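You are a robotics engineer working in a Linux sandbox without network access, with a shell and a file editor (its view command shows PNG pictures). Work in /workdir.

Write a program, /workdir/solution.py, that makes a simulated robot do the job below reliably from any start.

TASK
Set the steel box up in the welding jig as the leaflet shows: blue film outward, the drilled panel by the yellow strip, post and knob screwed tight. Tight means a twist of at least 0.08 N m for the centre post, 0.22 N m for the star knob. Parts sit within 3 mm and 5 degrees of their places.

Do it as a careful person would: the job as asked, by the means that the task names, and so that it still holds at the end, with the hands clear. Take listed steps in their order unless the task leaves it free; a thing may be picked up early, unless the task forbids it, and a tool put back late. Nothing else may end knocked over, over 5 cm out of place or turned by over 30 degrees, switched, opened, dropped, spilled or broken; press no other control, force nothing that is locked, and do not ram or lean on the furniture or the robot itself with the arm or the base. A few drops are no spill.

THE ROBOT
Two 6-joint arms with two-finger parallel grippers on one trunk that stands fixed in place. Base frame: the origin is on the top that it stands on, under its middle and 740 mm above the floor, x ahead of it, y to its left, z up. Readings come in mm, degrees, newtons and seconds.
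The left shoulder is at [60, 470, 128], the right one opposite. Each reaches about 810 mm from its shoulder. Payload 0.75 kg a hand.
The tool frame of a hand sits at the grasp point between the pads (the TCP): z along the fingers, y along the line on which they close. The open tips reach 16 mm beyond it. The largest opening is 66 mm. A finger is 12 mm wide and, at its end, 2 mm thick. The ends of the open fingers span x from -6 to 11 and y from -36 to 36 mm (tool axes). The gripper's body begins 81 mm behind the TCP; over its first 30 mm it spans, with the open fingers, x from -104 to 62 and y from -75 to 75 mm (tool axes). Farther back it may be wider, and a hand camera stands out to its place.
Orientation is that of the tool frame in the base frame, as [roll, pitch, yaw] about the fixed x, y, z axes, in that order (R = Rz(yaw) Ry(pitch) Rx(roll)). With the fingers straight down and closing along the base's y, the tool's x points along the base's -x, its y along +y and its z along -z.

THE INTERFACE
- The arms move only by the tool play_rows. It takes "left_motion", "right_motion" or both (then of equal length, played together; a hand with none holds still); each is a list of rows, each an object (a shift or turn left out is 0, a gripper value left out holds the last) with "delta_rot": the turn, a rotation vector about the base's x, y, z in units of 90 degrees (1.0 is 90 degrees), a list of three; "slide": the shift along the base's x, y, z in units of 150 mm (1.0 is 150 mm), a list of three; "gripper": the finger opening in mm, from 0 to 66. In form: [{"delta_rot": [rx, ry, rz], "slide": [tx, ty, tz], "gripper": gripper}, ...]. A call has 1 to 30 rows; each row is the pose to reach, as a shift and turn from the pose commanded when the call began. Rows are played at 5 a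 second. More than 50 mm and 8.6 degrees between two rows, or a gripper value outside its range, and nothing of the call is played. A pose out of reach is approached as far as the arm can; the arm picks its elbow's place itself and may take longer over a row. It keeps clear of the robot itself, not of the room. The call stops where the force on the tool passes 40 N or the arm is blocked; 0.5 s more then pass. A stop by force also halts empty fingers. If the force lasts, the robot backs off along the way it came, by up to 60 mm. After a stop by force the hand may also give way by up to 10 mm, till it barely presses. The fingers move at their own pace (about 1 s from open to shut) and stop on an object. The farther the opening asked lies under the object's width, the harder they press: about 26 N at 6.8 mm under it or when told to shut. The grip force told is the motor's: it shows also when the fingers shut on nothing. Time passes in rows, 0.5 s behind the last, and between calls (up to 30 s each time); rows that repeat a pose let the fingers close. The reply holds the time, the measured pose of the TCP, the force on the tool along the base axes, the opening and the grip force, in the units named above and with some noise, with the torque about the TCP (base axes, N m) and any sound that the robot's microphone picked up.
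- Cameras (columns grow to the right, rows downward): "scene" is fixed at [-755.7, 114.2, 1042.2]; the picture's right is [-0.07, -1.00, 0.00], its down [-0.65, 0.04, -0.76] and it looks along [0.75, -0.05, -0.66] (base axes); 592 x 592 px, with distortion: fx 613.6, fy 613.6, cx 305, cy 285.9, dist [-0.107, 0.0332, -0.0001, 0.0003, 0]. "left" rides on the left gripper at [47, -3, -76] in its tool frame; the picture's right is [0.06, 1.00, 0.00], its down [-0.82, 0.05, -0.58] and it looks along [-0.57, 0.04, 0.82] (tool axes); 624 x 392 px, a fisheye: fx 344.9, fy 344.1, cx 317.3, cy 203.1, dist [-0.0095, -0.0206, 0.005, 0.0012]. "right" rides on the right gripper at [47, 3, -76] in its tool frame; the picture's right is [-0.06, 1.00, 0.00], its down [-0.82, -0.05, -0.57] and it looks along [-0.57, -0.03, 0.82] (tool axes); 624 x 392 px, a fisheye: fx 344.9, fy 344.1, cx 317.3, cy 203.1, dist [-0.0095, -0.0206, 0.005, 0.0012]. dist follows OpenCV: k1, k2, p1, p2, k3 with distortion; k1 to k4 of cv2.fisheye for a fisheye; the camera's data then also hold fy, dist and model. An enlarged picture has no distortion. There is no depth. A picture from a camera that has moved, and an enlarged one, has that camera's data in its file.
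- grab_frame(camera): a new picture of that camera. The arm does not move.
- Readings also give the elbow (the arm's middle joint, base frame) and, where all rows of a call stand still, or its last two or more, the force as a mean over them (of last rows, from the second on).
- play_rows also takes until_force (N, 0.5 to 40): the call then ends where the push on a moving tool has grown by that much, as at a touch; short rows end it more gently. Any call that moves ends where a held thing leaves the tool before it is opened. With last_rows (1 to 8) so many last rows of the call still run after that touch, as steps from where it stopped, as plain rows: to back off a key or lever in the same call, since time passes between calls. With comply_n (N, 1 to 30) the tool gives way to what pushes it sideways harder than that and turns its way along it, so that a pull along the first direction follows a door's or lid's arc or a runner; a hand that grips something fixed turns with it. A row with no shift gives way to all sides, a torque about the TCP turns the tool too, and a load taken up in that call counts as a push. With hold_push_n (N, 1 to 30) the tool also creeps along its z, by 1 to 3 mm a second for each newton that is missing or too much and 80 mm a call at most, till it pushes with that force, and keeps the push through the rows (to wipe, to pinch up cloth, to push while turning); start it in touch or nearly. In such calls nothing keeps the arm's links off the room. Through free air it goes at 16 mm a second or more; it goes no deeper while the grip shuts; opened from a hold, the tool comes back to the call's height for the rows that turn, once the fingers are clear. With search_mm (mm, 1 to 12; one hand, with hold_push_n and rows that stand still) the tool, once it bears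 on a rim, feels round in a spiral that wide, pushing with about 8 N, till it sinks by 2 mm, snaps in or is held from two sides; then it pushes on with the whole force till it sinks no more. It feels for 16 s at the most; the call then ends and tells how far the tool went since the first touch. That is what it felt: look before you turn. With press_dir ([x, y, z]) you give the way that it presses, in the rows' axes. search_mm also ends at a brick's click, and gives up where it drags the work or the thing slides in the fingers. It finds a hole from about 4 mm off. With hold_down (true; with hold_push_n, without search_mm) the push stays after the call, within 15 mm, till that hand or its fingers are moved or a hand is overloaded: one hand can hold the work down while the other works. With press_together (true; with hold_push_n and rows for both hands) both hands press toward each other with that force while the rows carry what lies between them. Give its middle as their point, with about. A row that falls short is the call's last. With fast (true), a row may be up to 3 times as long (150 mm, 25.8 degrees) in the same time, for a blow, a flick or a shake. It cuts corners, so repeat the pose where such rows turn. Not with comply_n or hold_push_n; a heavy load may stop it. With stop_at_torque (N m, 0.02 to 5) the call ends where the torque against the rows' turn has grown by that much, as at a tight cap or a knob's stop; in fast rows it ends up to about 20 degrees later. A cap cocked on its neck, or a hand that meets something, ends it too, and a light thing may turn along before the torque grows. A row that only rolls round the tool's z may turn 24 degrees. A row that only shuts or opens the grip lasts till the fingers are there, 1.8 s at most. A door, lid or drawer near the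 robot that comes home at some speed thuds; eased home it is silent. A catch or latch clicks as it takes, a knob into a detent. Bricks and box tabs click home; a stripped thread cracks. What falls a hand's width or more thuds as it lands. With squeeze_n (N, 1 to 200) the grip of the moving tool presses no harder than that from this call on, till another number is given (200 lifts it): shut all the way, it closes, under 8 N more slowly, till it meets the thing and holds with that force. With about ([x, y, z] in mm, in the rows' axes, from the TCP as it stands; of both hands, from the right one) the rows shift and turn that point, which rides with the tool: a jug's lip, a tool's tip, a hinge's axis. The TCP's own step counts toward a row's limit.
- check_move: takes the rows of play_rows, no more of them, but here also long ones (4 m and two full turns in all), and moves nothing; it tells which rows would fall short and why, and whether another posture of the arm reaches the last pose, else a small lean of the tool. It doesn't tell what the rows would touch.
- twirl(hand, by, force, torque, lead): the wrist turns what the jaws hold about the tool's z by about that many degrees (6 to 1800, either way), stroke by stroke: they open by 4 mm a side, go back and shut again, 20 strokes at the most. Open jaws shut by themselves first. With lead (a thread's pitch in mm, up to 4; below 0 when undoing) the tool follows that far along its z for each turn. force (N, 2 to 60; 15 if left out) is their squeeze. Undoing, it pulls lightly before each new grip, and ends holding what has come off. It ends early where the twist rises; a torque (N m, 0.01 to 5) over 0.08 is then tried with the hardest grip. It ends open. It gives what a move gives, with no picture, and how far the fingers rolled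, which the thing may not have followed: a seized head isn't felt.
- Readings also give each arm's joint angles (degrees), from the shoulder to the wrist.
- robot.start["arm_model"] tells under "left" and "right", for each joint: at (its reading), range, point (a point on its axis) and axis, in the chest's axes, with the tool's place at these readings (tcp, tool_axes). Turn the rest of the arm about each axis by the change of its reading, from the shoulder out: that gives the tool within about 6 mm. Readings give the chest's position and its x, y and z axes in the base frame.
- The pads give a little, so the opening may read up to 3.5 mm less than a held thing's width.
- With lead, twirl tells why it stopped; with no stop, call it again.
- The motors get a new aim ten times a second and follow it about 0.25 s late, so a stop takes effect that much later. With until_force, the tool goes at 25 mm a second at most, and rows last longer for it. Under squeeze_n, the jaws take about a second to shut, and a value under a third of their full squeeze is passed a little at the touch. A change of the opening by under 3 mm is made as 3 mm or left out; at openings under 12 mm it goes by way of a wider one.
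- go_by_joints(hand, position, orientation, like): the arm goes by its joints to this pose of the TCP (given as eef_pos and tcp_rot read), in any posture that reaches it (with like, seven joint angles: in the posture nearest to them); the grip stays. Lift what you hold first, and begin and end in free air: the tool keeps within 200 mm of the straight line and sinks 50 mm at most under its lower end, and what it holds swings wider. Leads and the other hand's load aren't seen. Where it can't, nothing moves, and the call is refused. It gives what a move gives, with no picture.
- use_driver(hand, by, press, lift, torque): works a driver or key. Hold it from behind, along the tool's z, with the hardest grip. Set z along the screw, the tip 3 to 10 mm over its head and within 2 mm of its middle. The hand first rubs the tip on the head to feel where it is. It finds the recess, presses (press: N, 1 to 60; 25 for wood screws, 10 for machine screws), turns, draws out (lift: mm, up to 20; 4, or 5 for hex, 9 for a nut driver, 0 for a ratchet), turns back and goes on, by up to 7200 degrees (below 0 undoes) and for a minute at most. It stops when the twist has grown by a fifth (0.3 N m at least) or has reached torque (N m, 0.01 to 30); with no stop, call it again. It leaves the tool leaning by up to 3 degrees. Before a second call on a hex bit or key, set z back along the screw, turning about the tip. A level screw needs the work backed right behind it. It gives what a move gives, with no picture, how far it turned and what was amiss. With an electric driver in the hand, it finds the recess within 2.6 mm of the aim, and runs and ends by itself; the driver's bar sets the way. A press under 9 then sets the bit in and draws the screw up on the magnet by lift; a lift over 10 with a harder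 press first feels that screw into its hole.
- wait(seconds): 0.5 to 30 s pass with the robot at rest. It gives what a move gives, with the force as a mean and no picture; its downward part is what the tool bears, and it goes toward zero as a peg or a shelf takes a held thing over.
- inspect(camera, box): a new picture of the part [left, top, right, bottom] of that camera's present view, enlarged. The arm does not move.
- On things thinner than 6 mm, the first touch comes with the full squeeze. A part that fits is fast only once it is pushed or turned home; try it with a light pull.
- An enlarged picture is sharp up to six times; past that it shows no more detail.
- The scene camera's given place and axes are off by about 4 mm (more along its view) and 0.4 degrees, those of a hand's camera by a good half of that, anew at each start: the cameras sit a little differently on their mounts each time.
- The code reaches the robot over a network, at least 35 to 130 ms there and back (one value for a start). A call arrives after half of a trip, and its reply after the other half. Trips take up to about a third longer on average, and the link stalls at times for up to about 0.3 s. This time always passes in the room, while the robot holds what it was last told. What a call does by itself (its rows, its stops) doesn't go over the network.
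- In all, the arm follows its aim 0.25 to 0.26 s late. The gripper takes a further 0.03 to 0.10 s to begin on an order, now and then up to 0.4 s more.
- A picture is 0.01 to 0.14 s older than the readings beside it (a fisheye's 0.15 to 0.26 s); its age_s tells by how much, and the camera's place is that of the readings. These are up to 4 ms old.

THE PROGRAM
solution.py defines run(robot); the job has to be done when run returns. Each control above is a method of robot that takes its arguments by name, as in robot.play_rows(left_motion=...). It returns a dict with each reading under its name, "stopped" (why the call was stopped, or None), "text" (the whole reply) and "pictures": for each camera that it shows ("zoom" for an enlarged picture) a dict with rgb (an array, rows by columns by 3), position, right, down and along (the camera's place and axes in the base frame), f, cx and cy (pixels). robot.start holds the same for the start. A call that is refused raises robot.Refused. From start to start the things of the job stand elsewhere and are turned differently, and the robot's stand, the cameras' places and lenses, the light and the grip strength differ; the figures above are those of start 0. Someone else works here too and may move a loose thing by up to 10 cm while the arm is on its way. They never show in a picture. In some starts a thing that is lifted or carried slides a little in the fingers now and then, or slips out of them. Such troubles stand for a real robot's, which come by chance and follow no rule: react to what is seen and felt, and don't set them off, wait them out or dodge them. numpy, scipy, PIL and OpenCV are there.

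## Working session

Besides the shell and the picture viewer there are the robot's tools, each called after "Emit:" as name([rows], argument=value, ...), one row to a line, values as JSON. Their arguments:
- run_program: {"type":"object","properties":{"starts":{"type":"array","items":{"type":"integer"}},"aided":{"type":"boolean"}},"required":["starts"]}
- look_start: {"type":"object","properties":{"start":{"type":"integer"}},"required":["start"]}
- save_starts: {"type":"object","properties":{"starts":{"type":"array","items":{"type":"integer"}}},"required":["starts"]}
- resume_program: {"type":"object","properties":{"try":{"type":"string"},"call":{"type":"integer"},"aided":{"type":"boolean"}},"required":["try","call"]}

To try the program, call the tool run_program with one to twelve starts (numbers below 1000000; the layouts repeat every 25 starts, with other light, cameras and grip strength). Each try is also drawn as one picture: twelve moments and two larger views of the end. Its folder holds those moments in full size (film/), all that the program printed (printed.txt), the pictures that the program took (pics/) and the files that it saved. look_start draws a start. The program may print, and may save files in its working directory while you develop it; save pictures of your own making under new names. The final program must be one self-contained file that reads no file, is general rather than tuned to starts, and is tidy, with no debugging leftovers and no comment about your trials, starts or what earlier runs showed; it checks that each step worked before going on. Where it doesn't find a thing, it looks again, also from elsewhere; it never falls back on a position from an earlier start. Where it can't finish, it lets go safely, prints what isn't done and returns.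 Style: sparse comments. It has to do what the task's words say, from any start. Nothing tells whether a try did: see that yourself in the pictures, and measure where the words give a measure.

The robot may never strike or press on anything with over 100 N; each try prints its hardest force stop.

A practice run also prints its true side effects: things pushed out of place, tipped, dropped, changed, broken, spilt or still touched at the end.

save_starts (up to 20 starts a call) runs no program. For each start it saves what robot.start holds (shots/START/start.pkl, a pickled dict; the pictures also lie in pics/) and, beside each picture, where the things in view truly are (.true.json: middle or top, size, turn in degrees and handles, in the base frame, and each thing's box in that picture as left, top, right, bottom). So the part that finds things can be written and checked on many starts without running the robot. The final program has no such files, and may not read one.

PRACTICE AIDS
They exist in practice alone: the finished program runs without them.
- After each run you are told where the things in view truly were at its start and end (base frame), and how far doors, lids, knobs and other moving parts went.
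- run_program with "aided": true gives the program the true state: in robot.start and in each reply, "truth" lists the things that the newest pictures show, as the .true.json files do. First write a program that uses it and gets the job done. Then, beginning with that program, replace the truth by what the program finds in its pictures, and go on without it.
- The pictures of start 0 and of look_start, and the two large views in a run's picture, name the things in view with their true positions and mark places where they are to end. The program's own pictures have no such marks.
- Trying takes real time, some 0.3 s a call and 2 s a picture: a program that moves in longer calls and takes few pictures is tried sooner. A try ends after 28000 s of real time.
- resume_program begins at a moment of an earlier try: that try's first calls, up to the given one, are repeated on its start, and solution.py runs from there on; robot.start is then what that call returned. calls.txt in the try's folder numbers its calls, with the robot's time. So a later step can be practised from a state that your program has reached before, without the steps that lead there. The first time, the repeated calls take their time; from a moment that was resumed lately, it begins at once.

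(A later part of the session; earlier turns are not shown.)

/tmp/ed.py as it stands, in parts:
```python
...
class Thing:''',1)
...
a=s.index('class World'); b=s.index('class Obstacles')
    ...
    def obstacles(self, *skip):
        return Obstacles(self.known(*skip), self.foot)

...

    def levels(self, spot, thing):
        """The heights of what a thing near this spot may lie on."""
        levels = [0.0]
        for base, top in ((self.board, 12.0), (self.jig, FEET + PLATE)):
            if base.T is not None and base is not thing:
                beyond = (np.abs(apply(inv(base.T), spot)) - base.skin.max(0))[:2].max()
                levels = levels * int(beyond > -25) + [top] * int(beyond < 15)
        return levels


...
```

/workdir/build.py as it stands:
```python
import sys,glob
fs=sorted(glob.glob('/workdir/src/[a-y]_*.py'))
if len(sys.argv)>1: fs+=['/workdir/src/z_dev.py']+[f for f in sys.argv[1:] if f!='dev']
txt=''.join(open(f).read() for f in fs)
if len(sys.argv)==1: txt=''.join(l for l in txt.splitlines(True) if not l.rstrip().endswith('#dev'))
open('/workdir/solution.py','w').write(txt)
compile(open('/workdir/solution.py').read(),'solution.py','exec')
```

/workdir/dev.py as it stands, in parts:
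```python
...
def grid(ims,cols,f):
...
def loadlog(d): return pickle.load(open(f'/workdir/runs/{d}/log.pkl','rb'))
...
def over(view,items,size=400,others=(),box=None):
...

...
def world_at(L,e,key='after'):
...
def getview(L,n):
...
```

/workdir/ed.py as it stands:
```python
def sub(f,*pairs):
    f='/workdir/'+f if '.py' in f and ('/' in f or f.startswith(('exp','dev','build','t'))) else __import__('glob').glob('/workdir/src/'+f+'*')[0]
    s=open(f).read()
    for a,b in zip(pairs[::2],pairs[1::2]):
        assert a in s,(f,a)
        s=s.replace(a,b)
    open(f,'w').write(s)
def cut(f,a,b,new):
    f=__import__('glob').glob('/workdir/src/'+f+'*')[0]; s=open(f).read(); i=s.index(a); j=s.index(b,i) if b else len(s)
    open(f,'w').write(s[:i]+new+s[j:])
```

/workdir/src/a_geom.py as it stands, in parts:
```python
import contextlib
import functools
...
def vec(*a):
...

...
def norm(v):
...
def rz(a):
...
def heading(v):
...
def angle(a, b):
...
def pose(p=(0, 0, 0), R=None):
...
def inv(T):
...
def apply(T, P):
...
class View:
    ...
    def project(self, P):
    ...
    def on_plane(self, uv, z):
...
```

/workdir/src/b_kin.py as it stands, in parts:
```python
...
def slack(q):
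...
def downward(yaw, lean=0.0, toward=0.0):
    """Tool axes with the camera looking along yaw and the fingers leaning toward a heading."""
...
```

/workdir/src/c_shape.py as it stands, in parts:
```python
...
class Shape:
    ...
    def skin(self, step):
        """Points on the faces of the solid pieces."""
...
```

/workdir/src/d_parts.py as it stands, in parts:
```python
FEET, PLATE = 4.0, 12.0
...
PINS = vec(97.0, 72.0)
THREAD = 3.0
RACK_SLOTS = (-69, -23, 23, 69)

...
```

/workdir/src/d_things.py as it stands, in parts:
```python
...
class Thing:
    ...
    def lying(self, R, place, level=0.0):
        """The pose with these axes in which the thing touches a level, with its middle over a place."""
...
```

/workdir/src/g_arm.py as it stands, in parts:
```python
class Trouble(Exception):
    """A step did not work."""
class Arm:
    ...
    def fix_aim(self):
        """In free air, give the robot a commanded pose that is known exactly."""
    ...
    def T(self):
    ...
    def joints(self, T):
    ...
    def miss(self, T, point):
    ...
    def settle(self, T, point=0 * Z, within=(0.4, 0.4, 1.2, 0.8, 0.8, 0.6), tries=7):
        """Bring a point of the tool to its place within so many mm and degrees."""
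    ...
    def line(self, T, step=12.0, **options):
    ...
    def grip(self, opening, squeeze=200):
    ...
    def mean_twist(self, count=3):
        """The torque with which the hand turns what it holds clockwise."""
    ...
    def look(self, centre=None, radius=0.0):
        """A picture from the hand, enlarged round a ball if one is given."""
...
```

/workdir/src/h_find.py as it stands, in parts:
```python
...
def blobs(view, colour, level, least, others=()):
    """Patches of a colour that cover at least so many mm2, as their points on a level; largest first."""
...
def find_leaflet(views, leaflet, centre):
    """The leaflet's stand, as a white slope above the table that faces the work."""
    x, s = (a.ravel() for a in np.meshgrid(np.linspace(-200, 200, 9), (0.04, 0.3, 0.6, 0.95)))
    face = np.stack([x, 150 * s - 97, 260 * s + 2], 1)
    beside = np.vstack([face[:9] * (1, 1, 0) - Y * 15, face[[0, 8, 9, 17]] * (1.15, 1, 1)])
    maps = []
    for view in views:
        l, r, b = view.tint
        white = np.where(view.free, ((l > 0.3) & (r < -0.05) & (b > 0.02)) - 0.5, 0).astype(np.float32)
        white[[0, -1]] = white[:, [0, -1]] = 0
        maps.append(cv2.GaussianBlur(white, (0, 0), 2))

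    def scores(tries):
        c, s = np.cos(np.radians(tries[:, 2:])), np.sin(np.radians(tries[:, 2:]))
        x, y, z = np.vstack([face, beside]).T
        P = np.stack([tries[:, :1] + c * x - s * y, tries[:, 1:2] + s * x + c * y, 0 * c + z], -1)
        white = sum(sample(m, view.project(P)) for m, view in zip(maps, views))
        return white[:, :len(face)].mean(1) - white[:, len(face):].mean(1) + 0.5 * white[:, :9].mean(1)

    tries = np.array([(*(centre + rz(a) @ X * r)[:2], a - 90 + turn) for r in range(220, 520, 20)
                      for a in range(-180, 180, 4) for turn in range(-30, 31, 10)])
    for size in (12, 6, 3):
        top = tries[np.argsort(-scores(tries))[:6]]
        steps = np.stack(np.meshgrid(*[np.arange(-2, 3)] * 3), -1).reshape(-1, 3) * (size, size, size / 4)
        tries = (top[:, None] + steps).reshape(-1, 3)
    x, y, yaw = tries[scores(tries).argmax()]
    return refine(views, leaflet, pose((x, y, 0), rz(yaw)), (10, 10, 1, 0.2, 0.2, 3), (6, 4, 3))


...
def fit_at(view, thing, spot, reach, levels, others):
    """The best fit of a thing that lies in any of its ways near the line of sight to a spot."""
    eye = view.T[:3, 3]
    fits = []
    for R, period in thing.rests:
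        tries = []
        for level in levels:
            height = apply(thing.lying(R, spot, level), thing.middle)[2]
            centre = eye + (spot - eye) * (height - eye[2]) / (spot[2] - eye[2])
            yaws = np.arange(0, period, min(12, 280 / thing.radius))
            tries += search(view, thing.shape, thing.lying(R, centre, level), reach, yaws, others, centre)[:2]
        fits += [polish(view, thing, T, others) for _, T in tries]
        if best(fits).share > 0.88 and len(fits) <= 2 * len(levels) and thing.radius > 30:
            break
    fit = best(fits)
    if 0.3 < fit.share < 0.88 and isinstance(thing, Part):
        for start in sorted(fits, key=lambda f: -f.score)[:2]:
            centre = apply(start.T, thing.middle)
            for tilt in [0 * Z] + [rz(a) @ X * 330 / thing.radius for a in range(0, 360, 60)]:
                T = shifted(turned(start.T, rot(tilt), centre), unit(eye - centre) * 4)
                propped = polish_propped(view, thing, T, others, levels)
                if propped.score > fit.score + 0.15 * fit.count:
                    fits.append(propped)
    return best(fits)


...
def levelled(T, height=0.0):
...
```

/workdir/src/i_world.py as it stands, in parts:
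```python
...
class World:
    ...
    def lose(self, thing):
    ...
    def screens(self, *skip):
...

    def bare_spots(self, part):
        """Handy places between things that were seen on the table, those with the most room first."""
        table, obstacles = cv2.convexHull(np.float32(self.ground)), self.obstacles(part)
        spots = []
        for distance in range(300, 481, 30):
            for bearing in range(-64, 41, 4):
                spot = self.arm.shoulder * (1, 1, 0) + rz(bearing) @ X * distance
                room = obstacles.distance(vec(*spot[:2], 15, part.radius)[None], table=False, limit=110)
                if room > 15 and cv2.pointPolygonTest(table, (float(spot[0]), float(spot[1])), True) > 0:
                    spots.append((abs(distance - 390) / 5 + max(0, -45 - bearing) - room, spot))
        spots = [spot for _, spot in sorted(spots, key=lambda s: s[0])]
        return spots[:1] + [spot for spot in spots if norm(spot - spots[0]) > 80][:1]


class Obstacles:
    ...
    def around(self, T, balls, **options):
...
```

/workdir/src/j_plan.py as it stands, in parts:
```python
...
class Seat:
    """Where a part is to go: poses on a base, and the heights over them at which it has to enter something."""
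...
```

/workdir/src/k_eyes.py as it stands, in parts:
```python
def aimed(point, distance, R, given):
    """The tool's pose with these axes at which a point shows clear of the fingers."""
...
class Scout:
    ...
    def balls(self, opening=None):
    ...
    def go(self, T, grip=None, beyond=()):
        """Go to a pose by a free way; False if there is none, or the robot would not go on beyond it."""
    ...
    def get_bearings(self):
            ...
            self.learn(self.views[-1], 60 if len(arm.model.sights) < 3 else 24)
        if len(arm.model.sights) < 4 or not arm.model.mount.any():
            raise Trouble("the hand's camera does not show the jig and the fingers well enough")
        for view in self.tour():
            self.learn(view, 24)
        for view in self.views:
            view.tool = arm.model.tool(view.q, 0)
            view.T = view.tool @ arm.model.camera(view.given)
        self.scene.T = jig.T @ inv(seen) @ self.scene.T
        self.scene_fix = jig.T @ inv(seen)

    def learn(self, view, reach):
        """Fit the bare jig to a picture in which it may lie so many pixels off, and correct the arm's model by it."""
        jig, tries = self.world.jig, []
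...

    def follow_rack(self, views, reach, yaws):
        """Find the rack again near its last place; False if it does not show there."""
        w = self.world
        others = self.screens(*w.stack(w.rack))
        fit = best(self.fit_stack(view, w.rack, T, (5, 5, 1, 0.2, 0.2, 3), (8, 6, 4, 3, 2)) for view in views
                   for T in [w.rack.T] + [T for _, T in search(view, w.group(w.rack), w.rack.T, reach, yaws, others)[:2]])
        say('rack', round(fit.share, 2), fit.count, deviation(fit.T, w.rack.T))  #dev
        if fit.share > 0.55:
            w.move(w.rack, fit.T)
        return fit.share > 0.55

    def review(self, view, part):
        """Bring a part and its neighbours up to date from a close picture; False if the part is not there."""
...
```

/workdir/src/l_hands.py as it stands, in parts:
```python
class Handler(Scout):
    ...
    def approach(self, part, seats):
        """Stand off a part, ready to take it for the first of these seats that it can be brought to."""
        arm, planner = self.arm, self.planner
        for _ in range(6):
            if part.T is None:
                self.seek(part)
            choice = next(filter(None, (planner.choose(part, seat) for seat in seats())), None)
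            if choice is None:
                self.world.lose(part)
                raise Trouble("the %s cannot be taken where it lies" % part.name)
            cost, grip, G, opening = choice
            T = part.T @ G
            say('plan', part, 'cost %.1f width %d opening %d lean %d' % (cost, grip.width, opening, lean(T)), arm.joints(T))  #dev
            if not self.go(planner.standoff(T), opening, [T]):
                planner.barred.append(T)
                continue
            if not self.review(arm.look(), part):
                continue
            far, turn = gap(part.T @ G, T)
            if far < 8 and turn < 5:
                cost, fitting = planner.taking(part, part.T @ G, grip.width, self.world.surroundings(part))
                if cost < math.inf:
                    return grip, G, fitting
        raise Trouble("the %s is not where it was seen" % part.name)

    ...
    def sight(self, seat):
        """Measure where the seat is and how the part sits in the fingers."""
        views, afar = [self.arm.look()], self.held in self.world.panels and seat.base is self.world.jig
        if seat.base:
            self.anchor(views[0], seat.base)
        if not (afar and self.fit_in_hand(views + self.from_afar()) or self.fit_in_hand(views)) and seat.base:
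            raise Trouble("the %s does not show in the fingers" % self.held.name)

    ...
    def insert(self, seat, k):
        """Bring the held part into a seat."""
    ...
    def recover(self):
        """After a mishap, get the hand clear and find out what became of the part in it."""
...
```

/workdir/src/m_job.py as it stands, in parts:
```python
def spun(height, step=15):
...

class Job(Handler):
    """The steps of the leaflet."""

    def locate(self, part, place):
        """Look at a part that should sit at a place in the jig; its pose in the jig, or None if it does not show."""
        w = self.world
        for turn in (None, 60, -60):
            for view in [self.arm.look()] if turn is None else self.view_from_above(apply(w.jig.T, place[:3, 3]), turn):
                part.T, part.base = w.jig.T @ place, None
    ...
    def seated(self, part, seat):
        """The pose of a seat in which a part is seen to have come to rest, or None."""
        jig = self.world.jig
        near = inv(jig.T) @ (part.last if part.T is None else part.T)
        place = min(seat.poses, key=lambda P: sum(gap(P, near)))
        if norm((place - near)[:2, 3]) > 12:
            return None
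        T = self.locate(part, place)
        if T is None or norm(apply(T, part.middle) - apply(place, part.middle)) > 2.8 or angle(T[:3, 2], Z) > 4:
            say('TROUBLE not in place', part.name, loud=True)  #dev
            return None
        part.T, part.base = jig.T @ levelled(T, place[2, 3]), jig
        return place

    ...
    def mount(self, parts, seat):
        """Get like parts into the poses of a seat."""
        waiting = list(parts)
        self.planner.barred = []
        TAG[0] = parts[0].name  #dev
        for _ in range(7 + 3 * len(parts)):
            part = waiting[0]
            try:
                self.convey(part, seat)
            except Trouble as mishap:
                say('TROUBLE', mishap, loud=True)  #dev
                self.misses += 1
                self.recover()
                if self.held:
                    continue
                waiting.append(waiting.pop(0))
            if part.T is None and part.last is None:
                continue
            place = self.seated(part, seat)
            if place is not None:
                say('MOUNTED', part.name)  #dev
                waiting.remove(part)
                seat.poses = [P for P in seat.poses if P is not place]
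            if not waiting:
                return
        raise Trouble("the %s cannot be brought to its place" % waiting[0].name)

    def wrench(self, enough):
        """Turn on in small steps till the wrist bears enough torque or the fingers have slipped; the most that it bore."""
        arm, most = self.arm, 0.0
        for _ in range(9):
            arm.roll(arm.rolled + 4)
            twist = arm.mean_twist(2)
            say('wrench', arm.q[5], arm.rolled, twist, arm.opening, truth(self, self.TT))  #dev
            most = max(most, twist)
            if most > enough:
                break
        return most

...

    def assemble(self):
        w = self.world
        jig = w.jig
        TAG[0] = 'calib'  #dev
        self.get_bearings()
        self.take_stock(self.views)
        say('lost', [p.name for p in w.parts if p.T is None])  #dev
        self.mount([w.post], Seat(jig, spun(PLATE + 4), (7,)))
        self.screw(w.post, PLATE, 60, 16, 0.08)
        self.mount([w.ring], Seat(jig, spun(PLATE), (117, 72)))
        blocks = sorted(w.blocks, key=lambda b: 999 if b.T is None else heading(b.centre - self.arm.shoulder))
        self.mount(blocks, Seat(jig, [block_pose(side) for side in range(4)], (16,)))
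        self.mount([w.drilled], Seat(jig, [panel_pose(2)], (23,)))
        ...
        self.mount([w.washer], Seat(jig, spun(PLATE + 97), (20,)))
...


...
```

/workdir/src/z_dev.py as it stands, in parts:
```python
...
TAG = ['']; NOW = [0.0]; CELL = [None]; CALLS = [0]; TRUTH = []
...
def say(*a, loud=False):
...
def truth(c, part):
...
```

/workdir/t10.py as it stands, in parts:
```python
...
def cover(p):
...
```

View /tmp/a.png

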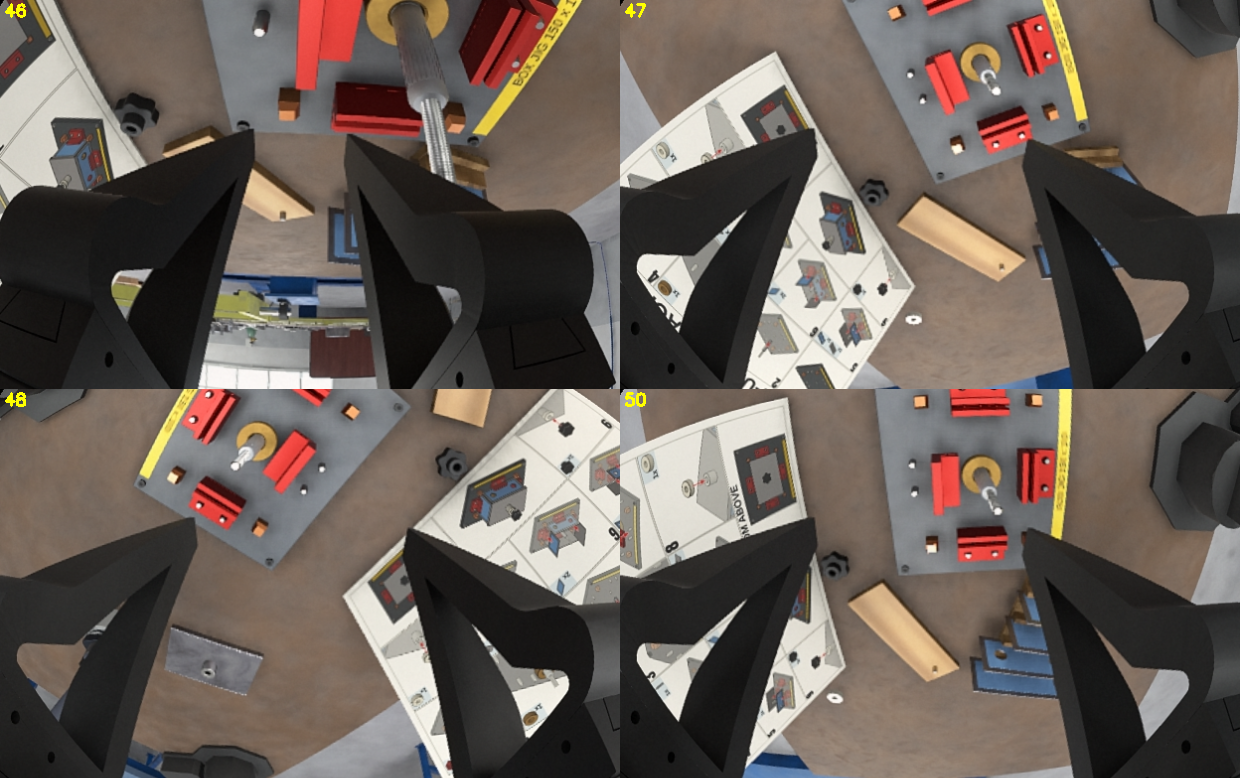

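```bash
cd /workdir && grep -E "found washer|review washer|learn" runs/027_start11/say.txt | cut -c1-120 | tail -16 | tr '\n' ';'; cat > t37.py <<'EOF'
from dev import *
L=loadlog('027_start11'); ims=[]
for n in (105,106,107):
    v=getview(L,n); w=world_at(L,v.e,'before'); p=w.washer
    c=v.project(vec(761,294,5)); box=(int(c[0])-40,int(c[1])-40,80,80)
    print(n,c,v.T[:3,3],[(int(a),P.mean(0)) for a,P in blobs(v,'white',5,100,w.screens(p,w.board))][:4])
    f=fit_at(v,p,v.on_plane(c,5),8,[0],w.screens(p)); print(f.share,f.count,apply(f.T,p.middle),angle(f.T[:3,2],Z))
    ims.append(over(v,[(p.shape,f.T)],400,box=box))
grid(ims,3,'/tmp/a.png')
EOF
python3 t37.py
```

```text
63 v16 learn 0.00 0;63 v16 learn 0.89 329;63 v16 learn 0.00 0;63 v16 learn 0.89 516;63 v16 learn 0.00 0;63 v16 learn 0.92 273;63 v16 found washer(786,305,9.1 t20 y-2);903 v107 found washer(785,307,9.8 t23 y2);924 v110 found washer(786,307,9.8 t23 y2);946 v113 found washer(786,307,9.9 t23 y2);967 v116 found washer(786,307,9.8 t23 y-2);988 v119 found washer(786,307,9.7 t23 y2);1010 v122 found washer(786,307,9.9 t23 y2);1031 v125 found washer(785,307,9.8 t23 y2);1053 v128 found washer(785,307,9.9 t23 y1);1075 v131 found washer(786,307,9.7 t23 y-2);105 [300.72  70.87] [446.34 382.24 349.48] [(1868, array([881.97, 149.52,   5.  ])), (830, array([788.25, 306.72,   5.  ]))]
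0.0949367088607595 15 [755.94 302.55   4.43] 0.0069827806717227174
106 [320.74  67.67] [528.98 248.59 368.45] [(794, array([788.89, 306.96,   5.  ])), (523, array([890.46, 162.99,   5.  ]))]
0.07692307692307693 12 [759.69 294.13   4.39] 0.0015989958717941156
107 [299.7   92.11] [578.4  467.4  366.37] [(800, array([787.51, 305.64,   5.  ])), (465, array([872.92, 154.97,   5.  ]))]
0.12738853503184713 20 [763.12 288.01   4.3 ] 0.01297507071428232
```

View /tmp/a.png

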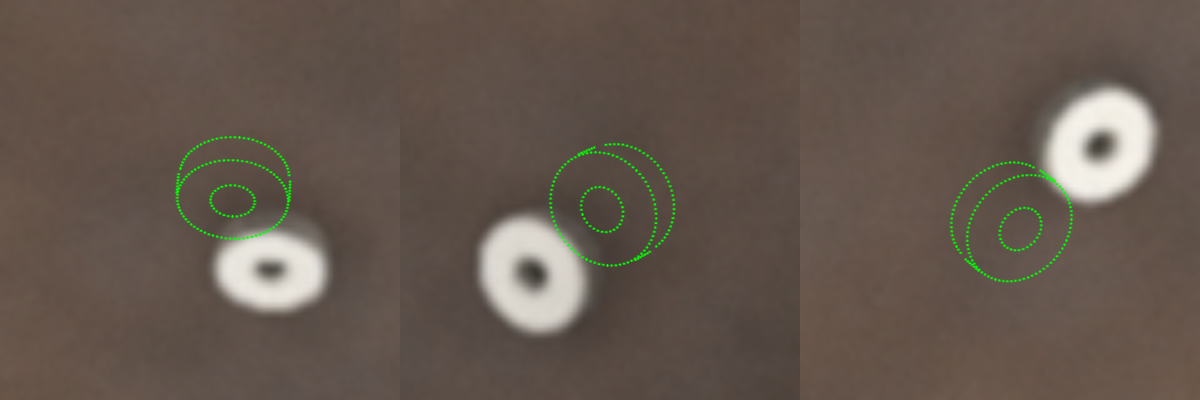

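```bash
cd /workdir && grep -E "found|review (purge|centre|cover)" runs/027_start11/say.txt | head -14 | cut -c1-110; python3 -c "
from dev import *
for d in ('027_start11','027_start9','027_start0','026_start2'):
    L=loadlog(d); x=L['x']; print(d,x[:18].reshape(6,3).round(2).tolist(),x[18:24],x[24:27],x[27:30],x[30:],L['mount'],L['jig'][:3,3],heading(L['jig'][:3,0]))
"
```

```text
63 v16 found peg board(648,424,5.3 t0 y48)
63 v16 found slotted block(429,131,11.9 t1 y-93)
63 v16 found slotted block(106,208,12.6 t1 y152)
63 v16 found slotted block(316,4,14.3 t0 y64)
63 v16 found slotted block(185,73,12.9 t1 y84)
63 v16 found purge ring(776,532,5.3 t0 y0)
63 v16 found cover(231,-183,14.2 t1 y137)
63 v16 found washer(786,305,9.1 t20 y-2)
63 v16 found star knob(504,311,12.0 t0 y31)
92 v17 review centre post(703,481,68.1 t0 y0) 0.97 86 [-2.2 -1.5 3.8 0.8 -0.1 0.0]
254 v23 review purge ring(776,532,5.3 t0 y0) 0.94 219 [2.6 -0.7 0.7 0.2 0.1 -0.0]
261 v24 review purge ring(779,531,6.1 t0 y0) 0.88 206 [-2.0 3.2 0.6 0.6 -0.0 -0.0]
411 v36 review purge ring(355,534,8.3 t0 y45) 0.86 202 [-0.5 -2.4 -1.4 0.1 0.2 -0.0]
826 v98 review cover(231,-183,14.2 t1 y137) 0.77 242 [2.6 -0.0 0.4 -0.7 -0.4 0.0]
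027_start11 [[0.31, 0.62, -0.0], [0.22, -0.59, -0.0], [-0.05, -0.25, 0.86], [-0.05, -0.28, 1.02], [0.0, -5.32, 0.01], [0.08, -0.04, 2.09]] [ 0.    0.02 -0.    0.12 -0.53  0.  ] [1.18 0.61 0.4 ] [-0.03 -0.23  0.01] [16.46 -3.52  0.78] [-2.58 -0.98 -2.56] [338.19 257.51   3.73] -133.87527949866504
027_start9 [[0.11, 0.08, 0.0], [0.05, -0.17, 0.0], [-0.07, -0.12, 0.27], [-0.08, -0.19, -0.74], [0.05, 3.29, -0.0], [0.02, 0.02, 2.77]] [ 0.    0.03  0.01  0.08 -0.32 -0.  ] [ 0.94  0.76 -0.05] [-0.22 -0.1   0.01] [-10.73  -2.47   0.18] [ 0.33 -4.58 -1.93] [304.22 251.09   3.4 ] -135.02862209519662
027_start0 [[0.13, 0.47, 0.0], [0.03, -0.46, -0.0], [0.02, -0.08, 0.08], [-0.04, 0.06, 0.51], [-0.03, 1.31, 0.0], [-0.01, 0.01, -2.33]] [ 0.    0.   -0.01  0.15 -0.01 -0.  ] [0.87 0.39 0.33] [-0.12 -0.15 -0.01] [-0.23  0.4   0.13] [ 1.7   5.8  -3.47] [310.12 252.84   3.82] -134.91904100452606
026_start2 [[0.3, -0.21, -0.01], [-0.01, -0.02, -0.0], [-0.02, 0.16, 0.15], [0.08, 0.06, 1.46], [-0.17, -2.17, 0.02], [-0.07, -0.02, -1.51]] [ 0.    0.02  0.01 -0.03 -0.37 -0.  ] [ 0.91  0.68 -0.55] [-0.03 -0.07 -0.01] [8.21 2.49 0.18] [-0.68  0.09  2.3 ] [322.96 255.99   4.54] -134.4944097016291
```

```bash
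cd /workdir
cat > /tmp/p4.py <<'EOF'
import sys; sys.path.insert(0,'/workdir')
from ed import *
cut('m_job','    def wrench(','    def assemble','''    def wrench(self, most):
        """Turn on in small steps till the wrist bears the most torque, or for as far as the fingers may slip."""
        arm, twists = self.arm, [0.0, 0.0]
        while len(twists) < 9 and np.mean(twists[-2:]) < most:
            arm.roll(arm.rolled + 6)
            twists.append(arm.mean_twist(2))
            say('wrench', arm.q[5], twists[-1], arm.opening, truth(self, self.TT))  #dev
        return float(np.mean(twists[-2:]))

    def screw(self, part, thread):
        """Turn a part down its thread; the twist that the wrist bore at the end."""
        arm, jig = self.arm, self.world.jig
        axis = vec(*-arm.model.x[24:26], 0)
        TAG[0] = 'screw'; self.TT = part  #dev

        def over(rise, roll):
            T = pose(apply(jig.T, Z * (thread.level + thread.hold + rise)), downward(0))
            return T @ pose(R=rz(roll - arm.joints(T)[5])) @ pose(-axis)

        # The fingers meet the knob between its lobes.
        roll = -168 + (heading(over(0, -168)[:3, 1]) - heading(part.T[:3, 1])) % 60
        if not self.go(over(50, roll), thread.width + 24, [over(0, roll)]):
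            raise Trouble("there is no way to the %s" % part.name)
        arm.settle(over(25, roll), axis, (0.8, 0.8, 1.5, 1, 1, 2))
        left, twist = 360 * thread.turns, 0.0
        for _ in range(2 * round(thread.turns) + 3):
            arm.settle(over(0, roll), axis, (0.45, 0.45, 1, 0.6, 0.6, 3))
            if arm.grip(0) < thread.width / 2:
                raise Trouble("the %s is not on its thread" % part.name)
            free = left < 5 or arm.roll(min(125, roll + left), stop_at_torque=0.06 + thread.torque / 2)
            say('rolled', free, arm.q[5], arm.twist, arm.opening, arm.miss(over(0, arm.q[5]), axis), truth(self, part))  #dev
            if not free or roll + left <= 125:
                twist = self.wrench(thread.torque + 0.14)
            left -= arm.q[5] - roll
            arm.grip(thread.width + 14)
            say('opened', left, twist, truth(self, part))  #dev
            if twist > thread.torque + 0.14 or left < 0 and twist > 1.5 * thread.torque:
                break
            roll = -168 + (arm.q[5] + 168) % 60
            arm.roll(roll)
        arm.line(over(50, arm.q[5]), 9)
        arm.fix_aim()
        return twist

    def fasten(self, part, seat, thread):
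        """Set a part on its thread and screw it tight."""
        jig, twist = self.world.jig, 0.0
        self.mount([part], seat)
        for _ in range(3):
            try:
                twist = self.screw(part, thread)
            except Trouble as mishap:
                say('TROUBLE', mishap, loud=True)  #dev
                self.recover()
            T = self.locate(part, pose(Z * thread.level))
            if T is None:
                self.mount([part], seat)
                continue
            part.T, part.base = jig.T @ levelled(T, thread.level), jig
            if T[2, 3] < thread.level + 2.5 and twist > thread.torque + 0.02:
                say('TIGHT', part.name, twist, loud=True)  #dev
                return
        raise Trouble("the %s cannot be screwed tight" % part.name)

''')
sub('m_job','''        self.mount([w.post], Seat(jig, spun(PLATE + 4), (7,)))
        self.screw(w.post, PLATE, 60, 16, 0.08)
''','''        self.fasten(w.post, Seat(jig, spun(PLATE + 4), (7,)), Thread(PLATE, turns=3, torque=0.08, hold=60, width=16))
''','''        self.mount([w.knob], Seat(jig, spun(PLATE + 114), (4,), plumb=True))
        self.screw(w.knob, PLATE + 107, 29, 40, 0.22)
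''','''        self.fasten(w.knob, Seat(jig, spun(PLATE + 114), (4,), plumb=True),
                    Thread(PLATE + 107, turns=6.25, torque=0.22, hold=29, width=40))
''','''class Job(''','''Thread = collections.namedtuple("Thread", "level turns torque hold width")


class Job(''','''                seat.poses = [P for P in seat.poses if P is not place]
            if not waiting:
                return
''','''                if not waiting:
                    return
                seat.poses = [P for P in seat.poses if P is not place]
''','''            if part.T is None and part.last is None:
                continue
            place = self.seated(part, seat)
''','''            place = self.seated(part, seat)
''','''        near = inv(jig.T) @ (part.last if part.T is None else part.T)
''','''        if part.T is None and part.last is None:
            return None
        near = inv(jig.T) @ (part.last if part.T is None else part.T)
''')
sub('a_geom','import contextlib','import collections\nimport contextlib')
sub('d_parts','THREAD = 3.0\n','')
sub('h_find','''    if 0.3 < fit.share < 0.88 and isinstance(thing, Part):
''','''    large = thing.radius * view.f[0] / norm(spot - eye) > 25
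    if isinstance(thing, Part) and 0.3 < fit.share < (0.88 if large else 0.6):
''','''    for view in views:
        for area, P in blobs(view, thing.colour, thing.middle[2], 0.15 * size, masks):
            spot = P.mean(0)
            T = thing.lying(thing.rests[0][0], spot)
            if area < 3.5 * size and norm(spot[:2] - world.arm.shoulder[:2]) < 860:
''','''    tops = [0.0] + [top for _, top in world.tops(thing)] * (thing.last is not None)
    for view, top in itertools.product(views, tops):
        for area, P in blobs(view, thing.colour, top + thing.middle[2], 0.15 * size, masks):
            spot = P.mean(0)
            T = thing.lying(thing.rests[0][0], spot, top)
            if area < 3.5 * size and norm(spot[:2] - world.arm.shoulder[:2]) < 860 and top in [0] + world.levels(spot, thing):
''')
cut('i_world','    def levels(','    def bare_spots','''    def tops(self, thing):
        """What a thing may come to lie on, with the heights."""
        tops = [(self.board, 12.0), (self.jig, FEET + PLATE)] + [(self.cover, FEET + PLATE + 77)] * bool(self.cover.base)
        return [(base, top) for base, top in tops if base.T is not None and base is not thing]

    def levels(self, spot, thing):
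        """The heights of what a thing near this spot may lie on."""
        levels = [0.0]
        for base, top in self.tops(thing):
            beyond = (np.abs(apply(inv(base.T), spot)) - base.skin.max(0))[:2].max()
            levels = levels * int(beyond > -25) + [top] * int(beyond < 15)
        return levels

''')
sub('k_eyes','''        self.scene.T = jig.T @ inv(seen) @ self.scene.T
        self.scene_fix = jig.T @ inv(seen)
''','''        self.scene_fix = jig.T @ inv(seen)
        self.scene.T = self.scene_fix @ self.scene.T
        self.world.trunk.T = pose((jig.T - seen)[:3, 3] * (1, 1, 0))
''','''    def follow_rack(''','''    def look_closely(self, part, turn):
        """Review a part from as near as the arm and its neighbours allow."""
        arm, bearing = self.arm, heading(part.centre - self.arm.shoulder)
        for distance, tilt, yaw in itertools.product((160, 220), (0, 15, 30, 45), (turn, 0)):
            T = aimed(part.centre, distance, downward(bearing + yaw, tilt, bearing), arm.lens.given)
            if slack(arm.model.joints(T, 0)) > 2 and self.world.obstacles().around(T, self.balls(66)) > 20 and self.go(T, 66):
                self.review(arm.look(), part)
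                return

    def follow_rack(''')
sub('l_hands','''        for _ in range(6):
            if part.T is None:''','''        turns = [0, 70]
        for _ in range(8):
            if part.T is None:''','''            if choice is None:
                self.world.lose(part)
''','''            if choice is None and turns:
                self.look_closely(part, turns.pop(0))
                continue
            if choice is None:
                self.world.lose(part)
''','''        if seat.base:
            self.sight(seat)
            far''','''        if seat.base:
            if part not in (self.world.ring, self.world.washer):
                self.sight(seat)
            far''')
EOF
python3 /tmp/p4.py && python3 build.py dev
```

```text
(no output)
```

Emit:
run_program(starts=[0,1,2,3,5,17], aided=true)

```text
start 0: the program ran to its end; ended at 942 s after 673 calls; force stops 0; side effects: none; picture: runs/028_start0/film.png
truly, at the start (base frame, mm): slotted block middle [422.0, 146.0, 14.0], turned -1.0 degrees; drilled side panel middle [454.0, 492.0, 45.0], turned -62.0 degrees; slotted block middle [344.0, 56.0, 14.0], turned -148.0 degrees; short side panel middle [413.0, 470.0, 45.0], turned -62.0 degrees; slotted block middle [92.0, 115.0, 14.0], turned 55.0 degrees; long side panel middle [495.0, 513.0, 45.0], turned -62.0 degrees; slotted block middle [214.0, 63.0, 14.0], turned -154.0 degrees; short side panel middle [373.0, 449.0, 45.0], turned -62.0 degrees; purge ring middle [659.0, 492.0, 7.0], turned 42.0 degrees; top cover middle [153.0, -81.0, 15.0], turned -31.0 degrees; thrust washer middle [778.0, 344.0, 5.0], turned 162.0 degrees; centre post middle [584.0, 421.0, 70.0], turned -106.0 degrees; star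 knob middle [528.0, 199.0, 12.0], turned 160.0 degrees; panel rack middle [434.0, 481.0, 14.0], turned -152.0 degrees; peg board middle [563.0, 349.0, 12.0], turned -106.0 degrees; leaflet middle [601.0, 101.0, 133.0], turned -137.0 degrees
truly, at the end (base frame, mm): slotted block middle [271.0, 295.0, 30.0], turned -135.0 degrees; drilled side panel middle [454.0, 492.0, 45.0], turned -62.0 degrees; slotted block middle [377.0, 313.0, 30.0], turned 135.0 degrees; short side panel middle [413.0, 470.0, 45.0], turned -62.0 degrees; slotted block middle [253.0, 189.0, 30.0], turned -45.0 degrees; long side panel middle [495.0, 513.0, 45.0], turned -62.0 degrees; slotted block middle [289.0, 51.0, 21.0], turned 107.0 degrees; short side panel middle [373.0, 449.0, 45.0], turned -62.0 degrees; purge ring middle [314.0, 252.0, 23.0], turned -153.0 degrees; top cover middle [153.0, -81.0, 15.0], turned -31.0 degrees; centre post middle [315.0, 251.0, 74.0], turned -136.0 degrees; star knob middle [528.0, 199.0, 12.0], turned 160.0 degrees; leaflet middle [601.0, 101.0, 133.0], turned -137.0 degrees
247 v24 TIGHT centre post 0.18
358 v35 TROUBLE the arm was stopped on its way
373 v38 TROUBLE not in place slotted block
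930 v80 TROUBLE the arm was stopped on its way
Not finished: the slotted block cannot be brought to its place
real 666 s, sim 942 s

start 1: the program ran to its end; ended at 1145 s after 773 calls; force stops 0; side effects: none; picture: runs/028_start1/film.png
truly, at the start (base frame, mm): slotted block middle [187.0, 156.0, 14.0], turned 118.0 degrees; drilled side panel middle [518.0, 503.0, 45.0], turned -38.0 degrees; slotted block middle [357.0, 157.0, 14.0], turned 110.0 degrees; short side panel middle [490.0, 466.0, 45.0], turned -38.0 degrees; slotted block middle [457.0, 232.0, 14.0], turned 146.0 degrees; long side panel middle [547.0, 539.0, 45.0], turned -38.0 degrees; slotted block middle [86.0, 54.0, 14.0], turned -88.0 degrees; short side panel middle [462.0, 430.0, 45.0], turned -38.0 degrees; purge ring middle [668.0, 338.0, 7.0], turned 56.0 degrees; top cover middle [254.0, -26.0, 15.0], turned 135.0 degrees; thrust washer middle [707.0, 671.0, 5.0], turned 132.0 degrees; centre post middle [696.0, 479.0, 70.0], turned -139.0 degrees; star knob middle [538.0, 365.0, 15.0], turned 174.0 degrees; panel rack middle [504.0, 484.0, 14.0], turned -128.0 degrees; peg board middle [639.0, 430.0, 12.0], turned -139.0 degrees
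truly, at the end (base frame, mm): drilled side panel middle [278.0, 358.0, 56.0], turned -136.0 degrees; slotted block middle [359.0, 278.0, 30.0], turned 46.0 degrees; short side panel middle [261.0, 268.0, 56.0], turned -45.0 degrees; slotted block middle [270.0, 366.0, 30.0], turned -135.0 degrees; long side panel middle [350.0, 286.0, 56.0], turned 46.0 degrees; slotted block middle [253.0, 260.0, 30.0], turned -45.0 degrees; short side panel middle [368.0, 375.0, 56.0], turned 135.0 degrees; top cover middle [315.0, 323.0, 98.0], turned 45.0 degrees; thrust washer middle [314.0, 322.0, 118.0], turned -45.0 degrees; centre post middle [315.0, 322.0, 75.0], turned 71.0 degrees; star knob middle [315.0, 322.0, 135.0], turned -98.0 degrees; panel rack middle [504.0, 484.0, 14.0], turned -128.0 degrees; leaflet middle [544.0, 93.0, 133.0], turned -135.0 degrees; peg board middle [639.0, 430.0, 12.0], turned -139.0 degrees
240 v23 TIGHT centre post 0.23
753 v94 TROUBLE the fingers met something on their way to the washer
769 v95 TROUBLE the fingers met something on their way to the washer
785 v96 TROUBLE the fingers met something on their way to the washer
1141 v108 TIGHT star knob 0.35
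1141 v108 DONE
real 836 s, sim 1145 s

start 2: the program ran to its end; ended at 1362 s after 871 calls; force stops 0; side effects: none; picture: runs/028_start2/film.png
truly, at the start (base frame, mm): slotted block middle [143.0, 144.0, 14.0], turned 154.0 degrees; drilled side panel middle [471.0, 532.0, 45.0], turned -51.0 degrees; slotted block middle [143.0, 330.0, 14.0], turned -62.0 degrees; short side panel middle [435.0, 503.0, 45.0], turned -51.0 degrees; slotted block middle [350.0, 53.0, 14.0], turned 105.0 degrees; long side panel middle [507.0, 561.0, 45.0], turned -51.0 degrees; slotted block middle [256.0, 4.0, 14.0], turned -145.0 degrees; short side panel middle [399.0, 474.0, 45.0], turned -51.0 degrees; purge ring middle [597.0, 296.0, 19.0], turned 17.0 degrees; top cover middle [151.0, -164.0, 15.0], turned 131.0 degrees; thrust washer middle [706.0, 468.0, 5.0], turned 83.0 degrees; centre post middle [636.0, 364.0, 70.0], turned -133.0 degrees; star knob middle [517.0, 197.0, 12.0], turned 18.0 degrees; panel rack middle [453.0, 517.0, 14.0], turned -141.0 degrees; peg board middle [585.0, 309.0, 12.0], turned -133.0 degrees
truly, at the end (base frame, mm): slotted block middle [377.0, 312.0, 30.0], turned 135.0 degrees; drilled side panel middle [279.0, 288.0, 56.0], turned -135.0 degrees; slotted block middle [359.0, 207.0, 30.0], turned 45.0 degrees; short side panel middle [261.0, 198.0, 56.0], turned -45.0 degrees; slotted block middle [253.0, 189.0, 30.0], turned -45.0 degrees; long side panel middle [351.0, 215.0, 56.0], turned 45.0 degrees; slotted block middle [271.0, 296.0, 30.0], turned -134.0 degrees; short side panel middle [369.0, 304.0, 56.0], turned 135.0 degrees; purge ring middle [315.0, 251.0, 23.0], turned -126.0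 degrees; top cover middle [314.0, 253.0, 98.0], turned -135.0 degrees; thrust washer middle [315.0, 252.0, 118.0], turned 9.0 degrees; centre post middle [315.0, 251.0, 75.0], turned 93.0 degrees; star knob middle [315.0, 251.0, 135.0], turned 23.0 degrees; peg board middle [585.0, 309.0, 12.0], turned -133.0 degrees; leaflet middle [511.0, -26.0, 133.0], turned -137.0 degrees; panel rack middle [453.0, 517.0, 14.0], turned -141.0 degrees
258 v23 TIGHT centre post 0.14
290 v24 TROUBLE the purge ring does not come free
364 v29 TROUBLE the purge ring does not come free
446 v34 TROUBLE the purge ring does not come free
634 v54 TROUBLE the arm was stopped
909 v101 TROUBLE the fingers met something on their way to the cover
1016 v112 TROUBLE not in place washer
1358 v122 TIGHT star knob 0.34
1358 v122 DONE
real 1014 s, sim 1362 s

start 3: the program ran to its end; ended at 904 s after 537 calls; force stops 0; side effects: none; picture: runs/028_start3/film.png
truly, at the start (base frame, mm): slotted block middle [98.0, 278.0, 14.0], turned -42.0 degrees; drilled side panel middle [451.0, 522.0, 45.0], turned -13.0 degrees; slotted block middle [109.0, -14.0, 14.0], turned 42.0 degrees; short side panel middle [441.0, 477.0, 45.0], turned -13.0 degrees; slotted block middle [330.0, 13.0, 14.0], turned 176.0 degrees; long side panel middle [462.0, 566.0, 45.0], turned -13.0 degrees; slotted block middle [45.0, 168.0, 14.0], turned -44.0 degrees; short side panel middle [431.0, 432.0, 45.0], turned -13.0 degrees; purge ring middle [619.0, 539.0, 7.0], turned 156.0 degrees; top cover middle [38.0, -165.0, 15.0], turned 126.0 degrees; thrust washer middle [453.0, 154.0, 5.0], turned 62.0 degrees; centre post middle [647.0, 306.0, 70.0], turned -137.0 degrees; star knob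 middle [489.0, 210.0, 16.0], turned 136.0 degrees; panel rack middle [446.0, 499.0, 14.0], turned -103.0 degrees; peg board middle [592.0, 255.0, 12.0], turned -137.0 degrees
truly, at the end (base frame, mm): slotted block middle [341.0, 278.0, 30.0], turned 135.0 degrees; drilled side panel middle [243.0, 252.0, 56.0], turned -134.0 degrees; slotted block middle [218.0, 154.0, 30.0], turned -45.0 degrees; short side panel middle [333.0, 270.0, 56.0], turned 135.0 degrees; slotted block middle [235.0, 260.0, 30.0], turned -134.0 degrees; long side panel middle [315.0, 180.0, 56.0], turned 46.0 degrees; slotted block middle [324.0, 172.0, 30.0], turned 46.0 degrees; short side panel middle [226.0, 163.0, 56.0], turned -45.0 degrees; purge ring middle [279.0, 215.0, 23.0], turned 77.0 degrees; top cover middle [38.0, -165.0, 15.0], turned 126.0 degrees; thrust washer middle [453.0, 154.0, 5.0], turned 62.0 degrees; centre post middle [279.0, 216.0, 74.0], turned 88.0 degrees; star knob middle [489.0, 210.0, 16.0], turned 135.0 degrees; leaflet middle [551.0, 4.0, 133.0], turned -135.0 degrees
251 v23 TIGHT centre post 0.24
646 v84 TROUBLE the cover cannot be taken where it lies
673 v87 TROUBLE the cover cannot be taken where it lies
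700 v90 TROUBLE the cover cannot be taken where it lies
726 v93 TROUBLE the cover cannot be taken where it lies
752 v96 TROUBLE the cover cannot be taken where it lies
778 v99 TROUBLE the cover cannot be taken where it lies
805 v102 TROUBLE the cover cannot be taken where it lies
833 v105 TROUBLE the cover cannot be taken where it lies
860 v108 TROUBLE the cover cannot be taken where it lies
887 v111 TROUBLE the cover cannot be taken where it lies
Not finished: the cover cannot be brought to its place
real 744 s, sim 904 s

start 5: the program ran to its end; ended at 727 s after 430 calls; force stops 0; side effects: none; picture: runs/028_start5/film.png
truly, at the start (base frame, mm): slotted block middle [203.0, 406.0, 14.0], turned -89.0 degrees; drilled side panel middle [428.0, 522.0, 45.0], turned -60.0 degrees; slotted block middle [-19.0, 141.0, 14.0], turned -122.0 degrees; short side panel middle [388.0, 499.0, 45.0], turned -60.0 degrees; slotted block middle [116.0, 93.0, 14.0], turned -173.0 degrees; long side panel middle [467.0, 545.0, 45.0], turned -60.0 degrees; slotted block middle [301.0, 34.0, 14.0], turned 32.0 degrees; short side panel middle [348.0, 476.0, 45.0], turned -60.0 degrees; purge ring middle [506.0, 348.0, 19.0], turned -161.0 degrees; top cover middle [220.0, -129.0, 15.0], turned 164.0 degrees; thrust washer middle [675.0, 471.0, 5.0], turned -16.0 degrees; centre post middle [617.0, 426.0, 70.0], turned -146.0 degrees; star knob middle [672.0, 286.0, 12.0], turned 169.0 degrees; panel rack middle [408.0, 510.0, 14.0], turned -150.0 degrees; peg board middle [555.0, 384.0, 12.0], turned -146.0 degrees
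truly, at the end (base frame, mm): slotted block middle [359.0, 207.0, 30.0], turned 45.0 degrees; drilled side panel middle [428.0, 522.0, 45.0], turned -60.0 degrees; slotted block middle [-19.0, 141.0, 14.0], turned -122.0 degrees; short side panel middle [388.0, 499.0, 45.0], turned -60.0 degrees; slotted block middle [377.0, 312.0, 30.0], turned 135.0 degrees; long side panel middle [467.0, 545.0, 45.0], turned -60.0 degrees; slotted block middle [253.0, 189.0, 30.0], turned -45.0 degrees; short side panel middle [348.0, 476.0, 45.0], turned -60.0 degrees; purge ring middle [314.0, 251.0, 23.0], turned 20.0 degrees; top cover middle [220.0, -129.0, 15.0], turned 164.0 degrees; thrust washer middle [675.0, 471.0, 5.0], turned -16.0 degrees; centre post middle [315.0, 251.0, 74.0], turned -85.0 degrees; star knob middle [672.0, 286.0, 12.0], turned 169.0 degrees
260 v24 TIGHT centre post 0.25
327 v29 TROUBLE the slotted block cannot be taken where it lies
470 v49 TROUBLE the slotted block cannot be taken where it lies
489 v52 TROUBLE the slotted block cannot be taken where it lies
508 v55 TROUBLE the slotted block cannot be taken where it lies
526 v58 TROUBLE the slotted block cannot be taken where it lies
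546 v61 TROUBLE the slotted block cannot be taken where it lies
562 v64 TROUBLE the slotted block cannot be taken where it lies
582 v67 TROUBLE the slotted block cannot be taken where it lies
599 v70 TROUBLE the slotted block cannot be taken where it lies
616 v73 TROUBLE the slotted block cannot be taken where it lies
634 v76 TROUBLE the slotted block cannot be taken where it lies
651 v79 TROUBLE the slotted block cannot be taken where it lies
670 v82 TROUBLE the slotted block cannot be taken where it lies
686 v85 TROUBLE the slotted block cannot be taken where it lies
703 v88 TROUBLE the slotted block cannot be taken where it lies
719 v91 TROUBLE the slotted block cannot be taken where it lies
Not finished: the slotted block cannot be brought to its place
real 599 s, sim 727 s

start 17: the program ran to its end; ended at 1175 s after 677 calls; force stops 0; side effects: none; picture: runs/028_start17/film.png
truly, at the start (base frame, mm): slotted block middle [95.0, 178.0, 14.0], turned -44.0 degrees; drilled side panel middle [477.0, 472.0, 45.0], turned -31.0 degrees; slotted block middle [251.0, 17.0, 14.0], turned -115.0 degrees; short side panel middle [453.0, 433.0, 45.0], turned -31.0 degrees; slotted block middle [202.0, 78.0, 14.0], turned -41.0 degrees; long side panel middle [500.0, 512.0, 45.0], turned -31.0 degrees; slotted block middle [115.0, 14.0, 14.0], turned -58.0 degrees; short side panel middle [429.0, 393.0, 45.0], turned -31.0 degrees; purge ring middle [663.0, 273.0, 7.0], turned -152.0 degrees; top cover middle [278.0, -169.0, 15.0], turned -25.0 degrees; thrust washer middle [780.0, 228.0, 5.0], turned 59.0 degrees; centre post middle [656.0, 429.0, 70.0], turned -127.0 degrees; star knob middle [516.0, 247.0, 12.0], turned 86.0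 degrees; panel rack middle [465.0, 453.0, 14.0], turned -121.0 degrees
truly, at the end (base frame, mm): slotted block middle [253.0, 189.0, 30.0], turned -45.0 degrees; drilled side panel middle [278.0, 287.0, 56.0], turned -136.0 degrees; slotted block middle [271.0, 295.0, 30.0], turned -136.0 degrees; short side panel middle [261.0, 197.0, 56.0], turned -45.0 degrees; slotted block middle [377.0, 313.0, 30.0], turned 135.0 degrees; short side panel middle [369.0, 305.0, 56.0], turned 135.0 degrees; top cover middle [315.0, 251.0, 98.0], turned -135.0 degrees; thrust washer middle [780.0, 228.0, 5.0], turned 59.0 degrees; centre post middle [315.0, 251.0, 74.0], turned 98.0 degrees; star knob middle [516.0, 247.0, 12.0], turned 86.0 degrees; peg board middle [610.0, 370.0, 12.0], turned -127.0 degrees; panel rack middle [465.0, 453.0, 14.0], turned -121.0 degrees; leaflet middle [517.0, 50.0, 133.0], turned -135.0 degrees
277 v24 TIGHT centre post 0.19
715 v85 TROUBLE the short panel does not go home
814 v101 TROUBLE the washer cannot be taken where it lies
853 v104 TROUBLE the washer cannot be taken where it lies
890 v107 TROUBLE the washer cannot be taken where it lies
927 v110 TROUBLE the washer cannot be taken where it lies
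964 v113 TROUBLE the washer cannot be taken where it lies
1000 v116 TROUBLE the washer cannot be taken where it lies
1038 v119 TROUBLE the washer cannot be taken where it lies
1075 v122 TROUBLE the washer cannot be taken where it lies
1113 v125 TROUBLE the washer cannot be taken where it lies
1150 v128 TROUBLE the washer cannot be taken where it lies
Not finished: the washer cannot be brought to its place
real 975 s, sim 1175 s
```

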